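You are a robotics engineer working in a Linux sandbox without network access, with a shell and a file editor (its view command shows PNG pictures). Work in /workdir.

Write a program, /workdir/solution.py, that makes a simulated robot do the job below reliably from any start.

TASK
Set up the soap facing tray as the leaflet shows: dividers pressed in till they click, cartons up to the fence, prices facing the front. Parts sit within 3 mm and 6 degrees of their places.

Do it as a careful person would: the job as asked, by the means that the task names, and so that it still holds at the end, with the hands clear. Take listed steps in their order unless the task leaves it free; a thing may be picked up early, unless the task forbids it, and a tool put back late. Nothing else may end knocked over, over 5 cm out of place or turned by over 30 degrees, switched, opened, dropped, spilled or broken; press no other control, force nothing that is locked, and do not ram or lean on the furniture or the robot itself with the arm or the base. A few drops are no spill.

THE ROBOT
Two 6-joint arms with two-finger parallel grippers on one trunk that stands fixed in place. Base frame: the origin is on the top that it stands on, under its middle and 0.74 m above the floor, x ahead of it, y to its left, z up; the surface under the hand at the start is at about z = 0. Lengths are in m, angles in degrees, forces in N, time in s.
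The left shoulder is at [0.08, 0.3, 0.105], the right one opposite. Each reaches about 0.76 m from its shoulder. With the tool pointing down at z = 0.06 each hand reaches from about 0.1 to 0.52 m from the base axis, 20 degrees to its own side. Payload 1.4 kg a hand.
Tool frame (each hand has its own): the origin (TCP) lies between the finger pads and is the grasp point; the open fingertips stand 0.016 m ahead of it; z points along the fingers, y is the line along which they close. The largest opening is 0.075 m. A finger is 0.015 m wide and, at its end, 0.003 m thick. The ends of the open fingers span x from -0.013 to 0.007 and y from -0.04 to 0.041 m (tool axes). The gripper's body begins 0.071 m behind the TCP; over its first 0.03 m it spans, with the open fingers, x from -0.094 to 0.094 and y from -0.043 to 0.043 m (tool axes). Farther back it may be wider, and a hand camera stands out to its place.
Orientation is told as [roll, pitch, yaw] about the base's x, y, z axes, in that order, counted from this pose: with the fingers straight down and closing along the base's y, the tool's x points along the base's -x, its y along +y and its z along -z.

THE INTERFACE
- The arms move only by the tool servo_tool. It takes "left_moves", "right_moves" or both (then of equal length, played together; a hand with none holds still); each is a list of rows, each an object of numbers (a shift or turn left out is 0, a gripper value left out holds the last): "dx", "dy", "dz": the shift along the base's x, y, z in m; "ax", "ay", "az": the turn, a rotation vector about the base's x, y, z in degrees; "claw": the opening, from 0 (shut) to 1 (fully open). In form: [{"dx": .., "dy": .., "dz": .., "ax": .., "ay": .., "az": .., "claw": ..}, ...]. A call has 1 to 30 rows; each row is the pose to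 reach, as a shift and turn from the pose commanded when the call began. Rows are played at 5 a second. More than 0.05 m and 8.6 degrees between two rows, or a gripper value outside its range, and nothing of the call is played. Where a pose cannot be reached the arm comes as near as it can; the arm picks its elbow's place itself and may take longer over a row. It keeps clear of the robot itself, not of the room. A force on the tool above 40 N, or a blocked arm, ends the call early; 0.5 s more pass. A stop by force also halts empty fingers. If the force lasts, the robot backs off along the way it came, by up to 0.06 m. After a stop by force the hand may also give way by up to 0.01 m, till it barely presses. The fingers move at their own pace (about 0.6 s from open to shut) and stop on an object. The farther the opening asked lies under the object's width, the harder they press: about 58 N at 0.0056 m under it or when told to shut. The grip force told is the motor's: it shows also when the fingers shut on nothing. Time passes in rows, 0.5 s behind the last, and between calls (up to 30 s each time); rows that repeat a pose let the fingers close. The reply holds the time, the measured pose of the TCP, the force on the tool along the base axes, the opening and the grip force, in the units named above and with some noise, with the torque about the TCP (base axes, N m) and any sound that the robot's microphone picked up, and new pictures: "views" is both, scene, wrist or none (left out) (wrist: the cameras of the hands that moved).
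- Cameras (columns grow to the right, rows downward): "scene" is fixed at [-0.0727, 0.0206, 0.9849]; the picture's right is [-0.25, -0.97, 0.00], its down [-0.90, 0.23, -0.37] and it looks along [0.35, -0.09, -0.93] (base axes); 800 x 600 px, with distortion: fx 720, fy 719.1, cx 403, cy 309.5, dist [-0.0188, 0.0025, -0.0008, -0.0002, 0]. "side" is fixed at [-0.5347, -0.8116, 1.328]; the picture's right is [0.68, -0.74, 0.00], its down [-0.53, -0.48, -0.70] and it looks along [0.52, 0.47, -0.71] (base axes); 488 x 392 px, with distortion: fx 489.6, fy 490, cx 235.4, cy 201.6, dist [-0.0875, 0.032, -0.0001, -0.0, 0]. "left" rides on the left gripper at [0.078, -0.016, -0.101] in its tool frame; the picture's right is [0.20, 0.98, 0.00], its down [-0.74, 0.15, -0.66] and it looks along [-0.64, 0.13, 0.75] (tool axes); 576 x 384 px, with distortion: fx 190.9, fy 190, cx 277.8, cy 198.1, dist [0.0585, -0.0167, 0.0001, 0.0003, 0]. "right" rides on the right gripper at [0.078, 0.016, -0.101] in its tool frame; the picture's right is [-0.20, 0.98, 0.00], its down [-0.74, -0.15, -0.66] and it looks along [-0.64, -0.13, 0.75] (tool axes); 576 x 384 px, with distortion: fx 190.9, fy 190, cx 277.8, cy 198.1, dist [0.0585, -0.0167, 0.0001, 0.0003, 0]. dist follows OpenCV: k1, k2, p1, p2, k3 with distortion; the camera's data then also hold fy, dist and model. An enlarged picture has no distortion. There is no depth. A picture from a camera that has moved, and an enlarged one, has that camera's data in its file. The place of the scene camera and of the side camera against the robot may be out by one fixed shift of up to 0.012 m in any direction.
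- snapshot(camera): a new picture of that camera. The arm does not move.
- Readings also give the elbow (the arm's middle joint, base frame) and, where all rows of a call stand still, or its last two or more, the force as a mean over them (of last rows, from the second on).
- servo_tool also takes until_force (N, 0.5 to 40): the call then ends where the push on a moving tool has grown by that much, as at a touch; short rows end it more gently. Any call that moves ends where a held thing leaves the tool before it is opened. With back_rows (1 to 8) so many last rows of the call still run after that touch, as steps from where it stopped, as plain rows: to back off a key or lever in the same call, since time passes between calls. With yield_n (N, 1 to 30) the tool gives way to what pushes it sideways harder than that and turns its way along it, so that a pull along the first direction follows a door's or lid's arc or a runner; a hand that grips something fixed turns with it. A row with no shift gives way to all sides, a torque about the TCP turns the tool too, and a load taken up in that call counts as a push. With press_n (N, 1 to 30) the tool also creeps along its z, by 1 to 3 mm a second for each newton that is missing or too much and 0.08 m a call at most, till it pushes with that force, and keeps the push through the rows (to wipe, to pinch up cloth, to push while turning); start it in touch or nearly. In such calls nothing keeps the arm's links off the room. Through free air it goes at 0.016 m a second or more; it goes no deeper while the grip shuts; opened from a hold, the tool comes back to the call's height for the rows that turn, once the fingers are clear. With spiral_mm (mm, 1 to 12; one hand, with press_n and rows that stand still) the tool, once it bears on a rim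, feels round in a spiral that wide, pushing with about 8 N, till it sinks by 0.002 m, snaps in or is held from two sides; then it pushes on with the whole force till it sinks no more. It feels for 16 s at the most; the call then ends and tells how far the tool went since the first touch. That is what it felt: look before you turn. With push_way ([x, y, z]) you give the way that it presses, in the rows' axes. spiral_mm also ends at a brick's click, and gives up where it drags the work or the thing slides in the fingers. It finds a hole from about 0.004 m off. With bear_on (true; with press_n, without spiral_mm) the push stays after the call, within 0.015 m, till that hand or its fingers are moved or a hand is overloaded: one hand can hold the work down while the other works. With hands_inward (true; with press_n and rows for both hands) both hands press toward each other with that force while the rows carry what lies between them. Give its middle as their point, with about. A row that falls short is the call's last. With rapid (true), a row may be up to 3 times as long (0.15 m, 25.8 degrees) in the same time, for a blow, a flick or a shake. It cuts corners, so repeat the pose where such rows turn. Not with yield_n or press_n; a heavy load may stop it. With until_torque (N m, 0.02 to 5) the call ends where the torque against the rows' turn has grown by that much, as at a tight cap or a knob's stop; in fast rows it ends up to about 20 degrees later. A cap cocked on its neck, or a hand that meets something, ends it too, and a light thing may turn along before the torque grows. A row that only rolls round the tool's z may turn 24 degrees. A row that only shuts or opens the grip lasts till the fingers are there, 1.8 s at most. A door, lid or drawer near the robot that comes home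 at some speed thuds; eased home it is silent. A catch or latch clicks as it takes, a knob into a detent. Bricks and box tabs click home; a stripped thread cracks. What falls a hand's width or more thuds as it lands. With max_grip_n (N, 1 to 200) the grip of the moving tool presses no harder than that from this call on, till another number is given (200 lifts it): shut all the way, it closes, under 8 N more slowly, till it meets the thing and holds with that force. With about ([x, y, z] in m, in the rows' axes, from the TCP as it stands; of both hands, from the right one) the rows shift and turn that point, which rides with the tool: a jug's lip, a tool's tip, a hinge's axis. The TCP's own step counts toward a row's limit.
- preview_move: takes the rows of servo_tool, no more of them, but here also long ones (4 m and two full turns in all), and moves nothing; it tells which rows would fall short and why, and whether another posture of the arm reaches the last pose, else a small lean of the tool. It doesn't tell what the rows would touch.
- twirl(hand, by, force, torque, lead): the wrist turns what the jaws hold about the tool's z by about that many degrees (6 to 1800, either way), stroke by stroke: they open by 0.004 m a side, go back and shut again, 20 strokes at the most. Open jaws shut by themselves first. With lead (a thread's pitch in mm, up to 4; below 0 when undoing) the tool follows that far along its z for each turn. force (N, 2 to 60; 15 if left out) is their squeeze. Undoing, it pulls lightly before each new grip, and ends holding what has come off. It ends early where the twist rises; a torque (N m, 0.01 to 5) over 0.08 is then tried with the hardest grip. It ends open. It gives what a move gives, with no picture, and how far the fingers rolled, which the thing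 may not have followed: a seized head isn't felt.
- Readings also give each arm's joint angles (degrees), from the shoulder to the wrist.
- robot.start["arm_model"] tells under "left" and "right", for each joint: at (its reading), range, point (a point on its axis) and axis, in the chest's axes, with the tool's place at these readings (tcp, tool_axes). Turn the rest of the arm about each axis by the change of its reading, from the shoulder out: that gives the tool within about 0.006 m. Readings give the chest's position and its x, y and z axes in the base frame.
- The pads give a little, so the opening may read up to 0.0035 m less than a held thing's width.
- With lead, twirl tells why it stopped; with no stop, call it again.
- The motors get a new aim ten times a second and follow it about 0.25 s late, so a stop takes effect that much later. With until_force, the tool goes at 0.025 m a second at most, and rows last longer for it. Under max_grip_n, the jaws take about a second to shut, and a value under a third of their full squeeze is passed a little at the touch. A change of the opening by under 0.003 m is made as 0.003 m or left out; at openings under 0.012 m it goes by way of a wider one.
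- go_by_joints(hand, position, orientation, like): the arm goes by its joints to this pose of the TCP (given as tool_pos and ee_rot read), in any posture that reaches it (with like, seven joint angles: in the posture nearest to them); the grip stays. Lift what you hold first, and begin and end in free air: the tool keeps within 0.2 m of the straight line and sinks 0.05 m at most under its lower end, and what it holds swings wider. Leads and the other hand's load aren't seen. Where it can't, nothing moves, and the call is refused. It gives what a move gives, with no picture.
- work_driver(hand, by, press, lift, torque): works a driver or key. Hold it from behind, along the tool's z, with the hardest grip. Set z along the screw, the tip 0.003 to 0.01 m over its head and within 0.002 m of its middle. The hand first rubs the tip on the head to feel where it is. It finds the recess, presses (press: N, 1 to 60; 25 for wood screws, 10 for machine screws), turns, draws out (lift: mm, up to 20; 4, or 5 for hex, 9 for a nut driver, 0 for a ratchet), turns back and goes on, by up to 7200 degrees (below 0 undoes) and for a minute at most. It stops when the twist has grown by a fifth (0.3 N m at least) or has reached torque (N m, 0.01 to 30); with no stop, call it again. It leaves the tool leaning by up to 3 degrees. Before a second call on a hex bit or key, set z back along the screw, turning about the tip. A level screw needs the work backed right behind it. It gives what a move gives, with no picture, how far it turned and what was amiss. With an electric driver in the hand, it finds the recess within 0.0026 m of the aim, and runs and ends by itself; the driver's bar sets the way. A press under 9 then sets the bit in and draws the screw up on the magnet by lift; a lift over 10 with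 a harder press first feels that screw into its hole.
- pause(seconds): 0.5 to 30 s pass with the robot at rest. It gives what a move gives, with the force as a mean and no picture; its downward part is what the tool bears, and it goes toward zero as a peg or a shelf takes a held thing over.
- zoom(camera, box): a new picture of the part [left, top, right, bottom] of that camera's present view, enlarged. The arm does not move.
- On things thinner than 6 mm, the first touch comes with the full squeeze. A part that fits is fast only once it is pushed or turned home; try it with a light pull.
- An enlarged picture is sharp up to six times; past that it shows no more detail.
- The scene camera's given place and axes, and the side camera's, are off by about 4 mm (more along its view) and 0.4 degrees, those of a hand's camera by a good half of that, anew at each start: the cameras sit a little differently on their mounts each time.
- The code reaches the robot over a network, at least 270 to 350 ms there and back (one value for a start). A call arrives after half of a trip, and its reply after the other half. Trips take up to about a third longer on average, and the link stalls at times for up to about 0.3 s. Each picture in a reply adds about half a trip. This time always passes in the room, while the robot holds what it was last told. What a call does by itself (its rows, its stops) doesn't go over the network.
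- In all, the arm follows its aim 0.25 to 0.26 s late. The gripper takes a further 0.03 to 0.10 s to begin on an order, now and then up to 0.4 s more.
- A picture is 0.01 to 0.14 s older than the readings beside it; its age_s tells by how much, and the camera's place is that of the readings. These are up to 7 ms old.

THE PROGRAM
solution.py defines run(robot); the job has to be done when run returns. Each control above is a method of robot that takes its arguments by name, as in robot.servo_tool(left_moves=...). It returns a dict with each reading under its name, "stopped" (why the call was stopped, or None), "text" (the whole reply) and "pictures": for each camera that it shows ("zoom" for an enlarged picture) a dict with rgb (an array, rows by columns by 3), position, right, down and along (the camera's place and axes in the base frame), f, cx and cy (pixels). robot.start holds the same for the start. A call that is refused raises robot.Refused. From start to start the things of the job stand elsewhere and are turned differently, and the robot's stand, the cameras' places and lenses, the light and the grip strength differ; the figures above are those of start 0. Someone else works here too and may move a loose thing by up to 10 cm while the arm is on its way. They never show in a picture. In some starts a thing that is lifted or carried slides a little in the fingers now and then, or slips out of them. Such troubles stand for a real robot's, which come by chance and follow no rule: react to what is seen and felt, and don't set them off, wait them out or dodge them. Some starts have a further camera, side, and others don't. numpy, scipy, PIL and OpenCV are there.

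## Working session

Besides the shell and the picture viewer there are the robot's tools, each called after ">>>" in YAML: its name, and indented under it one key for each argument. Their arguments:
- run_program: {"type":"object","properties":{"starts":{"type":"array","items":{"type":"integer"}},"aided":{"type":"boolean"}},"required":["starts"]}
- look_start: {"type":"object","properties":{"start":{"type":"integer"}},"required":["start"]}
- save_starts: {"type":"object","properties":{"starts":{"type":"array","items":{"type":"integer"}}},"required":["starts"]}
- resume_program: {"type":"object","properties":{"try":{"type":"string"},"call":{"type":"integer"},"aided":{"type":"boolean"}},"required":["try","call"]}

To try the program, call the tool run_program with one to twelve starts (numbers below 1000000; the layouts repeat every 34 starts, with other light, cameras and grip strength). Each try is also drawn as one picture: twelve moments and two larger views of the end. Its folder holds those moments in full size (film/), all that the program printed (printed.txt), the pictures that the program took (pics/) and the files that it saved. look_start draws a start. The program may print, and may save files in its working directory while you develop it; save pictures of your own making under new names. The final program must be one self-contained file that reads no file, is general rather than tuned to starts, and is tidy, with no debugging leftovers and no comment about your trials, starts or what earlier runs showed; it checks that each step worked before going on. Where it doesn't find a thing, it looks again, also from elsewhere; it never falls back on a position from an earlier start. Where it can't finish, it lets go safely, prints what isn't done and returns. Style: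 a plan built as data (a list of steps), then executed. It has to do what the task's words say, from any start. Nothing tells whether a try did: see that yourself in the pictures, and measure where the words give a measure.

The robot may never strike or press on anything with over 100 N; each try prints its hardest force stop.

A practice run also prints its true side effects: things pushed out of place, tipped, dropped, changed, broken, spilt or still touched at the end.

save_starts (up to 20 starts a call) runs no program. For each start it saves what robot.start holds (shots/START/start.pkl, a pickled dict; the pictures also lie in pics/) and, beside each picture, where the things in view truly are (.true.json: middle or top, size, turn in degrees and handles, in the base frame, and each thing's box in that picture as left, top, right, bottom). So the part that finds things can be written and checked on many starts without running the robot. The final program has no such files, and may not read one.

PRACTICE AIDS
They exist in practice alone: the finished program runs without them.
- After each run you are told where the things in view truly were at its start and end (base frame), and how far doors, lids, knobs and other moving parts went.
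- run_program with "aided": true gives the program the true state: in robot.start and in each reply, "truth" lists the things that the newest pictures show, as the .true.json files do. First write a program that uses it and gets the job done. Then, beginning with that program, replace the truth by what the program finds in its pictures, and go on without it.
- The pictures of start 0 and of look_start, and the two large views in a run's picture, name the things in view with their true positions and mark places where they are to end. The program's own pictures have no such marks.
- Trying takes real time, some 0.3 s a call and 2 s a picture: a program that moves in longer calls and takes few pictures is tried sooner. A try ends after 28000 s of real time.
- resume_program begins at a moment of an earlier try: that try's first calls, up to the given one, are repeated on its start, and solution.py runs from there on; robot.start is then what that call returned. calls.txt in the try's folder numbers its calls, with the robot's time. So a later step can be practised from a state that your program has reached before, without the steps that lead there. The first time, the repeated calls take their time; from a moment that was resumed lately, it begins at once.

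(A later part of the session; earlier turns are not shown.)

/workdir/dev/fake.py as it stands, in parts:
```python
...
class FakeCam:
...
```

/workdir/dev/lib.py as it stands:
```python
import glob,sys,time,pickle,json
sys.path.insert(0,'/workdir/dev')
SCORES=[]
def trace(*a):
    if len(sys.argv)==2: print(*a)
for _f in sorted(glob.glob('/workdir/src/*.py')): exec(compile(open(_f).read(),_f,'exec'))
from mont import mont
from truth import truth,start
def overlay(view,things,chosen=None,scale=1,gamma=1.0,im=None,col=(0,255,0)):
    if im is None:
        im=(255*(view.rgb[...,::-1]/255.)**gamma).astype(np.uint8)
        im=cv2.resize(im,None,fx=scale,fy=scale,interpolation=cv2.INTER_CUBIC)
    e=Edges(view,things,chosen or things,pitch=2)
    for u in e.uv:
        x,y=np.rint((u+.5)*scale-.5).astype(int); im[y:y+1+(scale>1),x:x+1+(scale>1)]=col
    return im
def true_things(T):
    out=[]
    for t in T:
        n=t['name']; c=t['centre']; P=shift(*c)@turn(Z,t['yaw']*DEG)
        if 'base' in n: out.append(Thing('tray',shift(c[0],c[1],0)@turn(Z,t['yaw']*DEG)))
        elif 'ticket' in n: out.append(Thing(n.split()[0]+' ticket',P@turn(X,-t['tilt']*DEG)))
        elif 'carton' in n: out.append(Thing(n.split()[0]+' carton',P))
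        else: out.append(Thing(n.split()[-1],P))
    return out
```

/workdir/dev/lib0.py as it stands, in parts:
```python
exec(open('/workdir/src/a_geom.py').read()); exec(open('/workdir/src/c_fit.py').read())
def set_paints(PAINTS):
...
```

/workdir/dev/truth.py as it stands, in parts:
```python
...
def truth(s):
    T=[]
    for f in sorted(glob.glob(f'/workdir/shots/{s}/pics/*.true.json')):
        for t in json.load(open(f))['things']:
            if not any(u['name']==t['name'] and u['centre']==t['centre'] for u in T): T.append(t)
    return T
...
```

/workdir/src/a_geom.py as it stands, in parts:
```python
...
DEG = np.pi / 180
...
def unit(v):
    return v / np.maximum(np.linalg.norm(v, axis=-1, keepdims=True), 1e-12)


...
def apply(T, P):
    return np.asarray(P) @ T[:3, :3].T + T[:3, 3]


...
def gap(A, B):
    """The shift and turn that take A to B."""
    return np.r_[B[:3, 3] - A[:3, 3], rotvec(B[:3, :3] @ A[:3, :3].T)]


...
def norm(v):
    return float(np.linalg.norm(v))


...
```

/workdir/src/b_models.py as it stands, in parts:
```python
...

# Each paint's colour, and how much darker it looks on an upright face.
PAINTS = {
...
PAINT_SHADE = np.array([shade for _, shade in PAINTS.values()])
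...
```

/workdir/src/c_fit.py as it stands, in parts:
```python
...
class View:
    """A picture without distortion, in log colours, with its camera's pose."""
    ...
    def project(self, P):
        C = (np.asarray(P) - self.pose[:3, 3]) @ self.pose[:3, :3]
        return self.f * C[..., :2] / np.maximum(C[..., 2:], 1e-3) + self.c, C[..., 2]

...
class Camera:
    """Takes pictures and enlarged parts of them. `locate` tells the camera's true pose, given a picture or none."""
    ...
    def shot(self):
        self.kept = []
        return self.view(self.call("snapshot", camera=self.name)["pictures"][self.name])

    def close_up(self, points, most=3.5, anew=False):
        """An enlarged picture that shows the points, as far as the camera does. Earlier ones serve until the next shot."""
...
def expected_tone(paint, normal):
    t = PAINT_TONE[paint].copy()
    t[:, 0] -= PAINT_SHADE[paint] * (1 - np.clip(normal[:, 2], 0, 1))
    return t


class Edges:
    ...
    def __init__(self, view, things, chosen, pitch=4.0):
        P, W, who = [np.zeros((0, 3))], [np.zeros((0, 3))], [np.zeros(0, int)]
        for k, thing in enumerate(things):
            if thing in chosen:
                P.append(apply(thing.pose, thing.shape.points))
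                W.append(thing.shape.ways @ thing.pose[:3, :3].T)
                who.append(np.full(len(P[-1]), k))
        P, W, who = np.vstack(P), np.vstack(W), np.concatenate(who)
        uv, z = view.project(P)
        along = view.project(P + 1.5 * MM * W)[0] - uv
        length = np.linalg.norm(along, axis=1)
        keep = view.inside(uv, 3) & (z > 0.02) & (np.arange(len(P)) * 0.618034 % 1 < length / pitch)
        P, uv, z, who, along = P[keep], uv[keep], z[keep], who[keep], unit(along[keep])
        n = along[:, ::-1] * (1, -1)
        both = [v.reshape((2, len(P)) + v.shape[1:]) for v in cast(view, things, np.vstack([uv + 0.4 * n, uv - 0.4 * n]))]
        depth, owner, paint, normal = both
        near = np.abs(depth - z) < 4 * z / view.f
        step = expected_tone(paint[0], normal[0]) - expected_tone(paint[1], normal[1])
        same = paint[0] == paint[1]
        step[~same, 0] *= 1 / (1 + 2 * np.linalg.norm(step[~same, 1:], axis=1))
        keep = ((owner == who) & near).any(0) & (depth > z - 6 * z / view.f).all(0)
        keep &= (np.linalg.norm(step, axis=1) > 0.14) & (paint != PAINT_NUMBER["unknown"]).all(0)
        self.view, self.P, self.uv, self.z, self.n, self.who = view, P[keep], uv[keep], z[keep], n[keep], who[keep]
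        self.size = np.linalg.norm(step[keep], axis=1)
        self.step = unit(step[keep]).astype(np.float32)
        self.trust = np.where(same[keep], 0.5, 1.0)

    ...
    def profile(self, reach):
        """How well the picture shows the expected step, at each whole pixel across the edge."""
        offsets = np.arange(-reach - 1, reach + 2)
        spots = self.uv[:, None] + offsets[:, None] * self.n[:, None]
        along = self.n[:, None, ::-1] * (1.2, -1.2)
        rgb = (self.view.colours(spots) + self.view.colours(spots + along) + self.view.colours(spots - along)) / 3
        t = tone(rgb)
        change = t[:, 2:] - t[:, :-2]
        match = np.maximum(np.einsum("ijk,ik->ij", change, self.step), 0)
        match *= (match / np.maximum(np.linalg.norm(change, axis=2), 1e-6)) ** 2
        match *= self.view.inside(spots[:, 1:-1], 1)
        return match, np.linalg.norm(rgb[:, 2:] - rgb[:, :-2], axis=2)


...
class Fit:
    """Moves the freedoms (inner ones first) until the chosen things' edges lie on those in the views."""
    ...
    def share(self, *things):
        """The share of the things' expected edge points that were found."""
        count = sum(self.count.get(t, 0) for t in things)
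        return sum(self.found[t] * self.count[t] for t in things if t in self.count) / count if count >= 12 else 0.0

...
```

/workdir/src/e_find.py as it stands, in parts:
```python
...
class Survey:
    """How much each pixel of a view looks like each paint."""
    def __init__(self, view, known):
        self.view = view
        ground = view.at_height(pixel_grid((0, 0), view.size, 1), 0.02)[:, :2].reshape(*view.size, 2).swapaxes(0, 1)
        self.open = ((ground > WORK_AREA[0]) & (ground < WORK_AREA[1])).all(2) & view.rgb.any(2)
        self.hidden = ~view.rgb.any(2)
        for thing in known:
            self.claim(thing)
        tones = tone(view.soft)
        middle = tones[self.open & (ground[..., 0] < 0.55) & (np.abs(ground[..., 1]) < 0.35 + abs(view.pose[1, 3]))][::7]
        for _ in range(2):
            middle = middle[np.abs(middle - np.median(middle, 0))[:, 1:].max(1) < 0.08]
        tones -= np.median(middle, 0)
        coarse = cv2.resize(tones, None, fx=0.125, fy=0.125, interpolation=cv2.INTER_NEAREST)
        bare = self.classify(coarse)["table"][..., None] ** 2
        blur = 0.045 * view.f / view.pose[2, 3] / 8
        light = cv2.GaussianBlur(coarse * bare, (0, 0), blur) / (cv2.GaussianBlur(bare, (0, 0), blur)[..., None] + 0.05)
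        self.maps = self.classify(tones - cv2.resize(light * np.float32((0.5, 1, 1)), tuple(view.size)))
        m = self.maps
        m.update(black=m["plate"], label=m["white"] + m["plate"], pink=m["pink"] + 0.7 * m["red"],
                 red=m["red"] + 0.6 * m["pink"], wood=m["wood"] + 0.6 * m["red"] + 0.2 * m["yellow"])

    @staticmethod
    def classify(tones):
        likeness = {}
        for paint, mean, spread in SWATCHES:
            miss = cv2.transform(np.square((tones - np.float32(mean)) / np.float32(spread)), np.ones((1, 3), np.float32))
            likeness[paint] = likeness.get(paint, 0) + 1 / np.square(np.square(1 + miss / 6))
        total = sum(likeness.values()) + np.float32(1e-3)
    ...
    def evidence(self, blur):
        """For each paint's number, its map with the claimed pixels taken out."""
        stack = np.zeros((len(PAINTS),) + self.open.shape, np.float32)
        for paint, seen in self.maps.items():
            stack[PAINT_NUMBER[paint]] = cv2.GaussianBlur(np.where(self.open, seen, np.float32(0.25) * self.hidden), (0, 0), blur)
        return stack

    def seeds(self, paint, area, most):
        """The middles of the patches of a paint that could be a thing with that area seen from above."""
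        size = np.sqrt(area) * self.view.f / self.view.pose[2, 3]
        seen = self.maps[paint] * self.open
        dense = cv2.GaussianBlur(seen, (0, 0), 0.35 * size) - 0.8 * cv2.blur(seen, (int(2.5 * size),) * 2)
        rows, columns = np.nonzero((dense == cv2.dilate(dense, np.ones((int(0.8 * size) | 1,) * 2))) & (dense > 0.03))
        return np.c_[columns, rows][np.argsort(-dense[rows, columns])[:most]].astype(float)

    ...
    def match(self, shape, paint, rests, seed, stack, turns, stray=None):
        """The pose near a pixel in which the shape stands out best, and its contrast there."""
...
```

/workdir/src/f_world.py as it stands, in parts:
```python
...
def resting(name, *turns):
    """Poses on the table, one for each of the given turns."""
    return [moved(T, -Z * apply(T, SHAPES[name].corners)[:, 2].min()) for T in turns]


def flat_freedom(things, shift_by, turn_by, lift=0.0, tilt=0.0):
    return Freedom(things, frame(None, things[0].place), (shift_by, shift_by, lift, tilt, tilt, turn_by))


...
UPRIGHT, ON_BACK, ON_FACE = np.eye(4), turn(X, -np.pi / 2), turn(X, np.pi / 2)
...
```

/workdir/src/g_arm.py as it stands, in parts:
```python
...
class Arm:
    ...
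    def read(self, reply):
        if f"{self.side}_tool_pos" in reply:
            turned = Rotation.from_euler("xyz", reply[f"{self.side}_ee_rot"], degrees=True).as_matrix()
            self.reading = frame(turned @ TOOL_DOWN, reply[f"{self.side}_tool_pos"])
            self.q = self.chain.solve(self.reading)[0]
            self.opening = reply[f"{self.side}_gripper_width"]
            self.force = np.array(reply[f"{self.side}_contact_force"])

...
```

View /workdir/v/b.png

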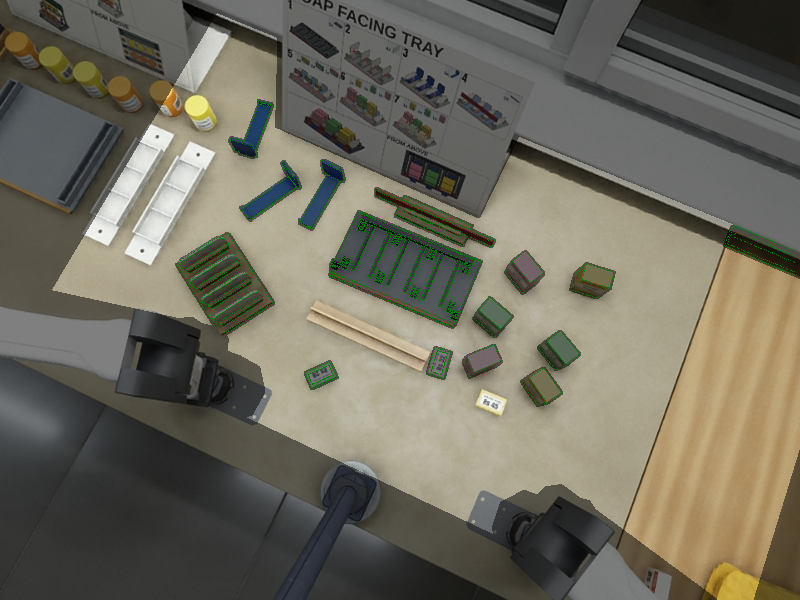

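```bash
cd /workdir; python - <<'E'
p='src/b_models.py'; s=open(p).read()
a=s.index("# Each paint's colour"); b=s.index('LANES =')
s=s[:a]+'''# Each paint's tone against the table's: on a level face, and on an upright one.
PAINTS = {
    "table": ((0, 0, 0), (0, 0, 0)), "unknown": ((0, 0, 0), (0, 0, 0)), "finger": ((-1.3, -0.05, -0.2), (-1.3, -0.05, -0.2)),
    "plate": ((-0.01, -0.11, -0.26), (-0.6, -0.07, -0.17)), "black": ((-0.32, -0.1, -0.25), (-1.35, -0.09, -0.25)),
    "wood": ((-0.02, 0.1, 0.13), (-0.75, 0.22, 0.43)), "red": ((-0.06, 0.54, 0.15), (-1.0, 0.86, 0.5)),
    "blue": ((-0.12, -0.45, -0.79), (-0.77, -0.43, -0.91)), "white": ((0.41, -0.04, -0.15), (-0.05, 0.0, -0.04)),
    "pink": ((0.31, 0.13, -0.13), (-0.23, 0.31, 0.03)), "green": ((0.18, -0.27, -0.06), (-0.35, -0.26, 0.16)),
    "yellow": ((0.25, 0.01, 0.22), (-0.32, 0.12, 0.76)), "label": ((0.41, -0.05, -0.16), (0.0, 0.0, -0.04))}
PAINT_NUMBER = {name: k for k, name in enumerate(PAINTS)}
PAINT_TONE = np.array(list(PAINTS.values()))

'''+s[b:]
open(p,'w').write(s)
p='src/c_fit.py'; s=open(p).read()
s=s.replace('''    t = PAINT_TONE[paint].copy()
    t[:, 0] -= PAINT_SHADE[paint] * (1 - np.clip(normal[:, 2], 0, 1))
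    return t
''','''    level = np.clip(normal[:, 2:], 0, 1)
    return PAINT_TONE[paint, 0] * level + PAINT_TONE[paint, 1] * (1 - level)
''')
s=s.replace('''        step[~same, 0] *= 1 / (1 + 2 * np.linalg.norm(step[~same, 1:], axis=1))
''','''        shaded = ~same & (normal[..., 2] < 0.7).any(0)
        step[shaded, 0] /= 1 + 2 * np.linalg.norm(step[shaded, 1:], axis=1)
''')
open(p,'w').write(s)
p='src/e_find.py'; s=open(p).read()
s=s.replace('''+ 0.2 * m["yellow"])
''','''+ 0.2 * m["yellow"])
        bare = cv2.erode((self.open & (m["table"] > 0.7)).astype(np.uint8), np.ones((9, 9), np.uint8))
        count, patches, sizes, _ = cv2.connectedComponentsWithStats(bare)
        if count > 1:
            wide = np.isin(patches, 1 + np.flatnonzero(sizes[1:, 4] > 0.1 * sizes[1:, 4].max()))
            top = cv2.fillConvexPoly(np.zeros_like(bare), cv2.convexHull(cv2.findNonZero(wide.astype(np.uint8))), 1)
            self.open &= cv2.dilate(top, np.ones((15, 15), np.uint8)) > 0
''')
open(p,'w').write(s)
E
cd dev; export OMP_NUM_THREADS=1 OPENBLAS_NUM_THREADS=1; (python t_find.py 0 1 2 3 4 5 6 > ../v/f1.txt 2>&1 &  (sleep 3; python t_find.py 7 8 10 13 15 33 25 > ../v/f2.txt 2>&1); wait); cat ../v/f1.txt ../v/f2.txt
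```

```text
0 13s 12 
1 11s 9 
2 12s 10 
3 15s 10 
4 13s 12 
5 12s 11  MISS sled(1.0)
6 11s 9 
green carton [1.2  1.27 1.27 1.28]; green ticket [1.13 1.27 1.28 1.29]; leaflet [0.74 0.8  0.81 0.82]; pink carton [1.12 1.18 1.24 1.26]; pink ticket [0.9  1.07 1.2  1.25]; rack [1.05 1.22 1.22 1.34]; rail [1.05 1.06 1.26 1.28]; sled [1.26 1.28 1.36 1.38]; stand [1.47 1.57 1.59 1.61]; tray [1.26 1.27 1.46 1.74]; yellow carton [1.13 1.21 1.24 1.29]; yellow ticket [1.23 1.24 1.25 1.29]; 
7 12s 9 
8 10s 8 
10 15s 9  MISS sled(1.0)
13 14s 13 
15 13s 10 
33 11s 11  MISS yellow carton(1.0)
25 12s 9 
green carton [0.99 1.1  1.18 1.25]; green ticket [0.96 1.19 1.25 1.3 ]; leaflet [0.57 0.78 0.81 0.81]; pink carton [1.14 1.15 1.18 1.25]; pink ticket [1.14 1.24 1.3  1.33]; rack [0.94 1.06 1.16 1.33]; rail [0.83 1.07 1.1  1.18]; sled [1.2  1.26 1.35 1.36]; stand [1.   1.6  1.64 1.66]; tray [1.32 1.35 1.5  1.57]; yellow carton [1.03 1.26 1.37 1.37]; yellow ticket [1.13 1.16 1.16 1.29]; 
```

View /workdir/v/a.png

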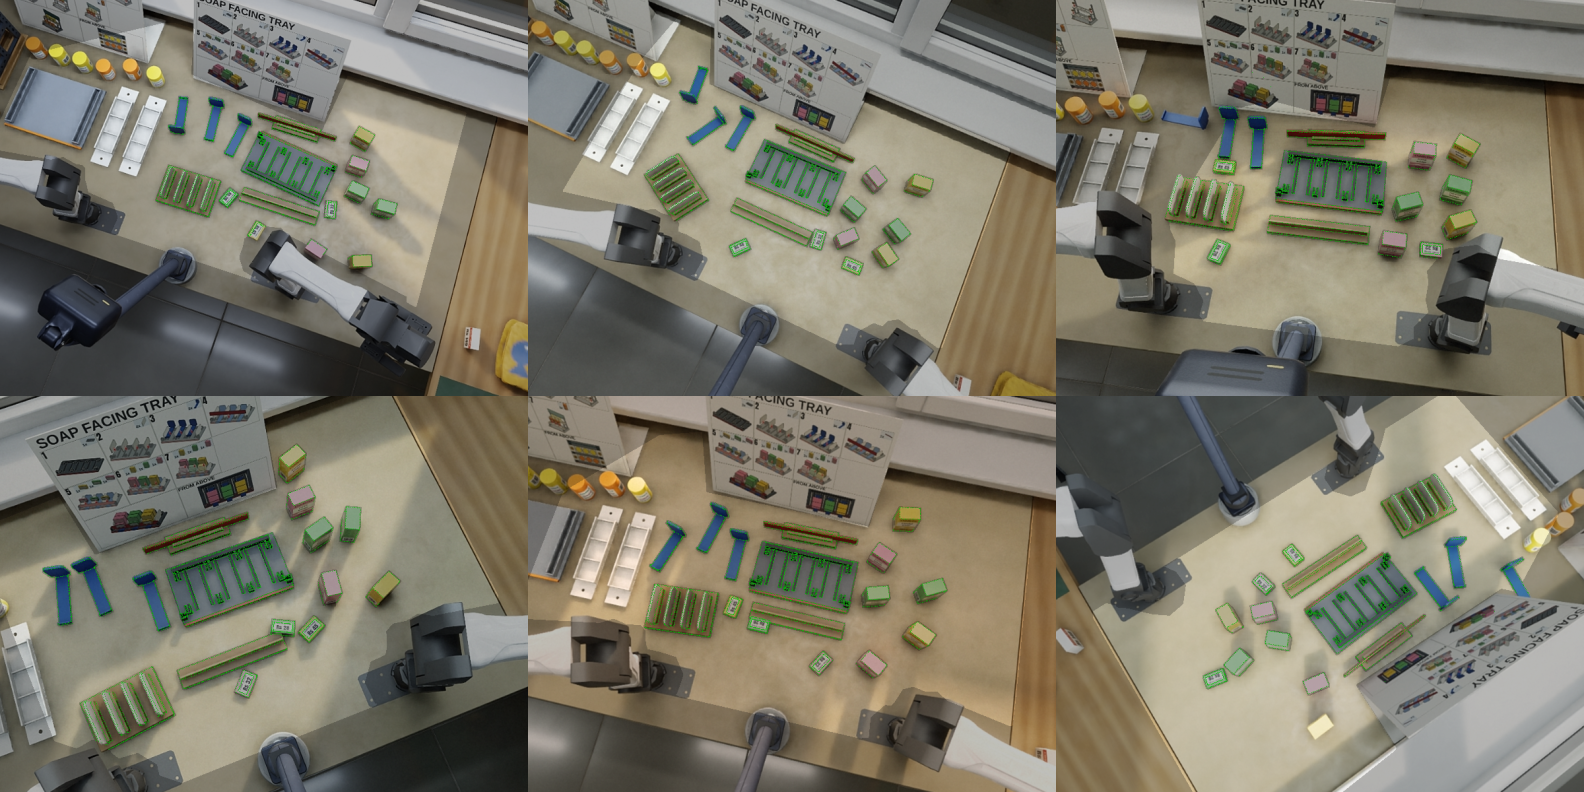

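```bash
cd /workdir; sed -i 's/sizes\[1:, 4\] > 0.1 \* sizes/sizes[1:, 4] > 0.008 * sizes/' src/e_find.py; cd dev; export OMP_NUM_THREADS=1 OPENBLAS_NUM_THREADS=1; python t_find.py 10 | tail -2 | head -1;  python t_find.py 33 | grep -A1 ^yellow; python - <<'E'
from fake import *
c=FakeCam(33); given=View(c.scene).given
cam=Camera(lambda n,**a:getattr(c,n)(**a),'scene',c.scene,lambda v:given); v=cam.shot(); S=Survey(v,[])
t=[t for t in true_things(truth(33)) if t.name=='yellow carton'][1]; u=v.project(apply(t.pose,[0,0,.036]))[0]; print(u,S.seeds('yellow',.001,12))
p,a=S.match(t.shape,'yellow',resting(t.name,UPRIGHT),u,S.evidence(.6),np.arange(0,np.pi,12*DEG)); print(a,gap(t.pose,p))
t.pose=p; f=Fit([v],[t],[t],[flat_freedom([t],.003,.1)],6); print(f.share(t))
z=cam.close_up(t.corners); f=Fit([z],[t],[t],[flat_freedom([t],.003,.1)],8); print(f.share(t),gap(p,t.pose))
u=z.project(t.place)[0].astype(int); cv2.imwrite('/workdir/v/b.png',overlay(z,[t],scale=2)[2*u[1]-200:2*u[1]+200,2*u[0]-200:2*u[0]+200])
E
```

```text
10 12s 10 
yellow [('carton', 1.16), ('ticket', 0.98), ('carton', 0.93), ('carton', 0.65)]
    [('carton', 1.03, 0.64), ('ticket', 1.13, 0.55), ('carton', 0.67, 0.43)]
yellow [('carton', 1.16), ('carton', 0.93), ('carton', 0.65), ('carton', 0.5)]
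    [('carton', 1.03, 0.64), ('carton', 0.67, 0.43)]
yellow [('carton', 0.93), ('carton', 0.65), ('carton', 0.5)]
    [('carton', 0.67, 0.43), ('carton', 0.41, 0.54)]
[403.74184393 499.23458385] [[728. 218.]
 [266. 344.]
 [505. 419.]
 [401. 499.]
 [620. 346.]
 [765. 202.]
 [361. 251.]
 [445. 232.]
 [568. 411.]
 [627. 372.]
 [359. 291.]
 [416. 251.]]
0.42752260298082784 [-1.89381665e-03 -5.89311402e-03  3.46944695e-17  0.00000000e+00
  0.00000000e+00  3.10319541e+00]
0.6190476190476191
0.41721854304635764 [ 1.50174687e-03  4.52419800e-04  5.46963863e-12 -3.18664892e-13
  2.32328034e-13  4.10475250e-02]
```

View /workdir/v/b.png

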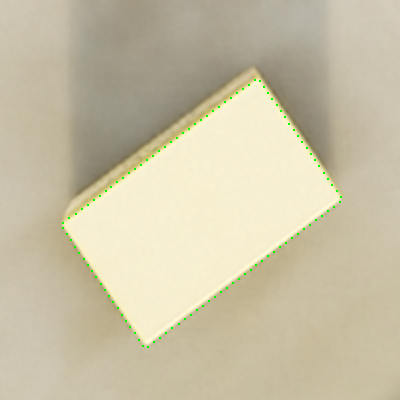

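```bash
cd /workdir; python - <<'E'
p='src/c_fit.py'; s=open(p).read()
s=s.replace('''        match = np.maximum(np.einsum("ijk,ik->ij", change, self.step), 0)
''','''        vivid = np.clip((252 - np.maximum(rgb[:, 2:], rgb[:, :-2]).max(2, keepdims=True)) / 35, 0.3, 1)
        match = np.maximum((change * unit(self.step[:, None] * vivid ** np.float32((0, 1, 1)))).sum(2), 0)
''')
s=s.replace('''"""How well the picture shows the expected step, at each whole pixel across the edge."""''','''"""How well the picture shows the expected step at each whole pixel across the edge. Highlights are paler."""''')
open(p,'w').write(s)
E
cd dev; export OMP_NUM_THREADS=1 OPENBLAS_NUM_THREADS=1; (python t_find.py 0 1 2 3 4 5 6 > ../v/f1.txt 2>&1 &  (python t_find.py 7 8 10 13 15 33 25 > ../v/f2.txt 2>&1); wait); cat ../v/f1.txt ../v/f2.txt
```

```text
0 13s 12 
1 13s 9 
2 13s 10 
3 12s 10 
4 13s 12 
5 10s 11  MISS sled(1.0)
6 17s 9 
green carton [1.2  1.26 1.27 1.27]; green ticket [1.14 1.27 1.28 1.28]; leaflet [0.74 0.8  0.81 0.82]; pink carton [1.1  1.18 1.24 1.26]; pink ticket [0.9  1.07 1.2  1.25]; rack [1.05 1.22 1.22 1.34]; rail [1.04 1.06 1.26 1.28]; sled [1.26 1.28 1.36 1.38]; stand [1.47 1.57 1.59 1.62]; tray [1.26 1.27 1.46 1.74]; yellow carton [1.1  1.2  1.25 1.25]; yellow ticket [1.22 1.24 1.28 1.3 ]; 
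7 12s 9 
8 11s 8 
10 13s 10 
13 15s 13 
15 13s 10 
33 11s 10 
25 12s 9 
green carton [0.97 1.03 1.22 1.25]; green ticket [0.96 1.19 1.25 1.3 ]; leaflet [0.78 0.8  0.81 0.84]; pink carton [1.11 1.13 1.17 1.25]; pink ticket [1.13 1.24 1.3  1.3 ]; rack [0.94 1.07 1.21 1.33]; rail [0.83 1.07 1.1  1.18]; sled [1.26 1.31 1.35 1.36]; stand [0.99 1.6  1.64 1.66]; tray [1.32 1.35 1.5  1.59]; yellow carton [1.12 1.26 1.27 1.36]; yellow ticket [1.11 1.15 1.16 1.29]; 
```

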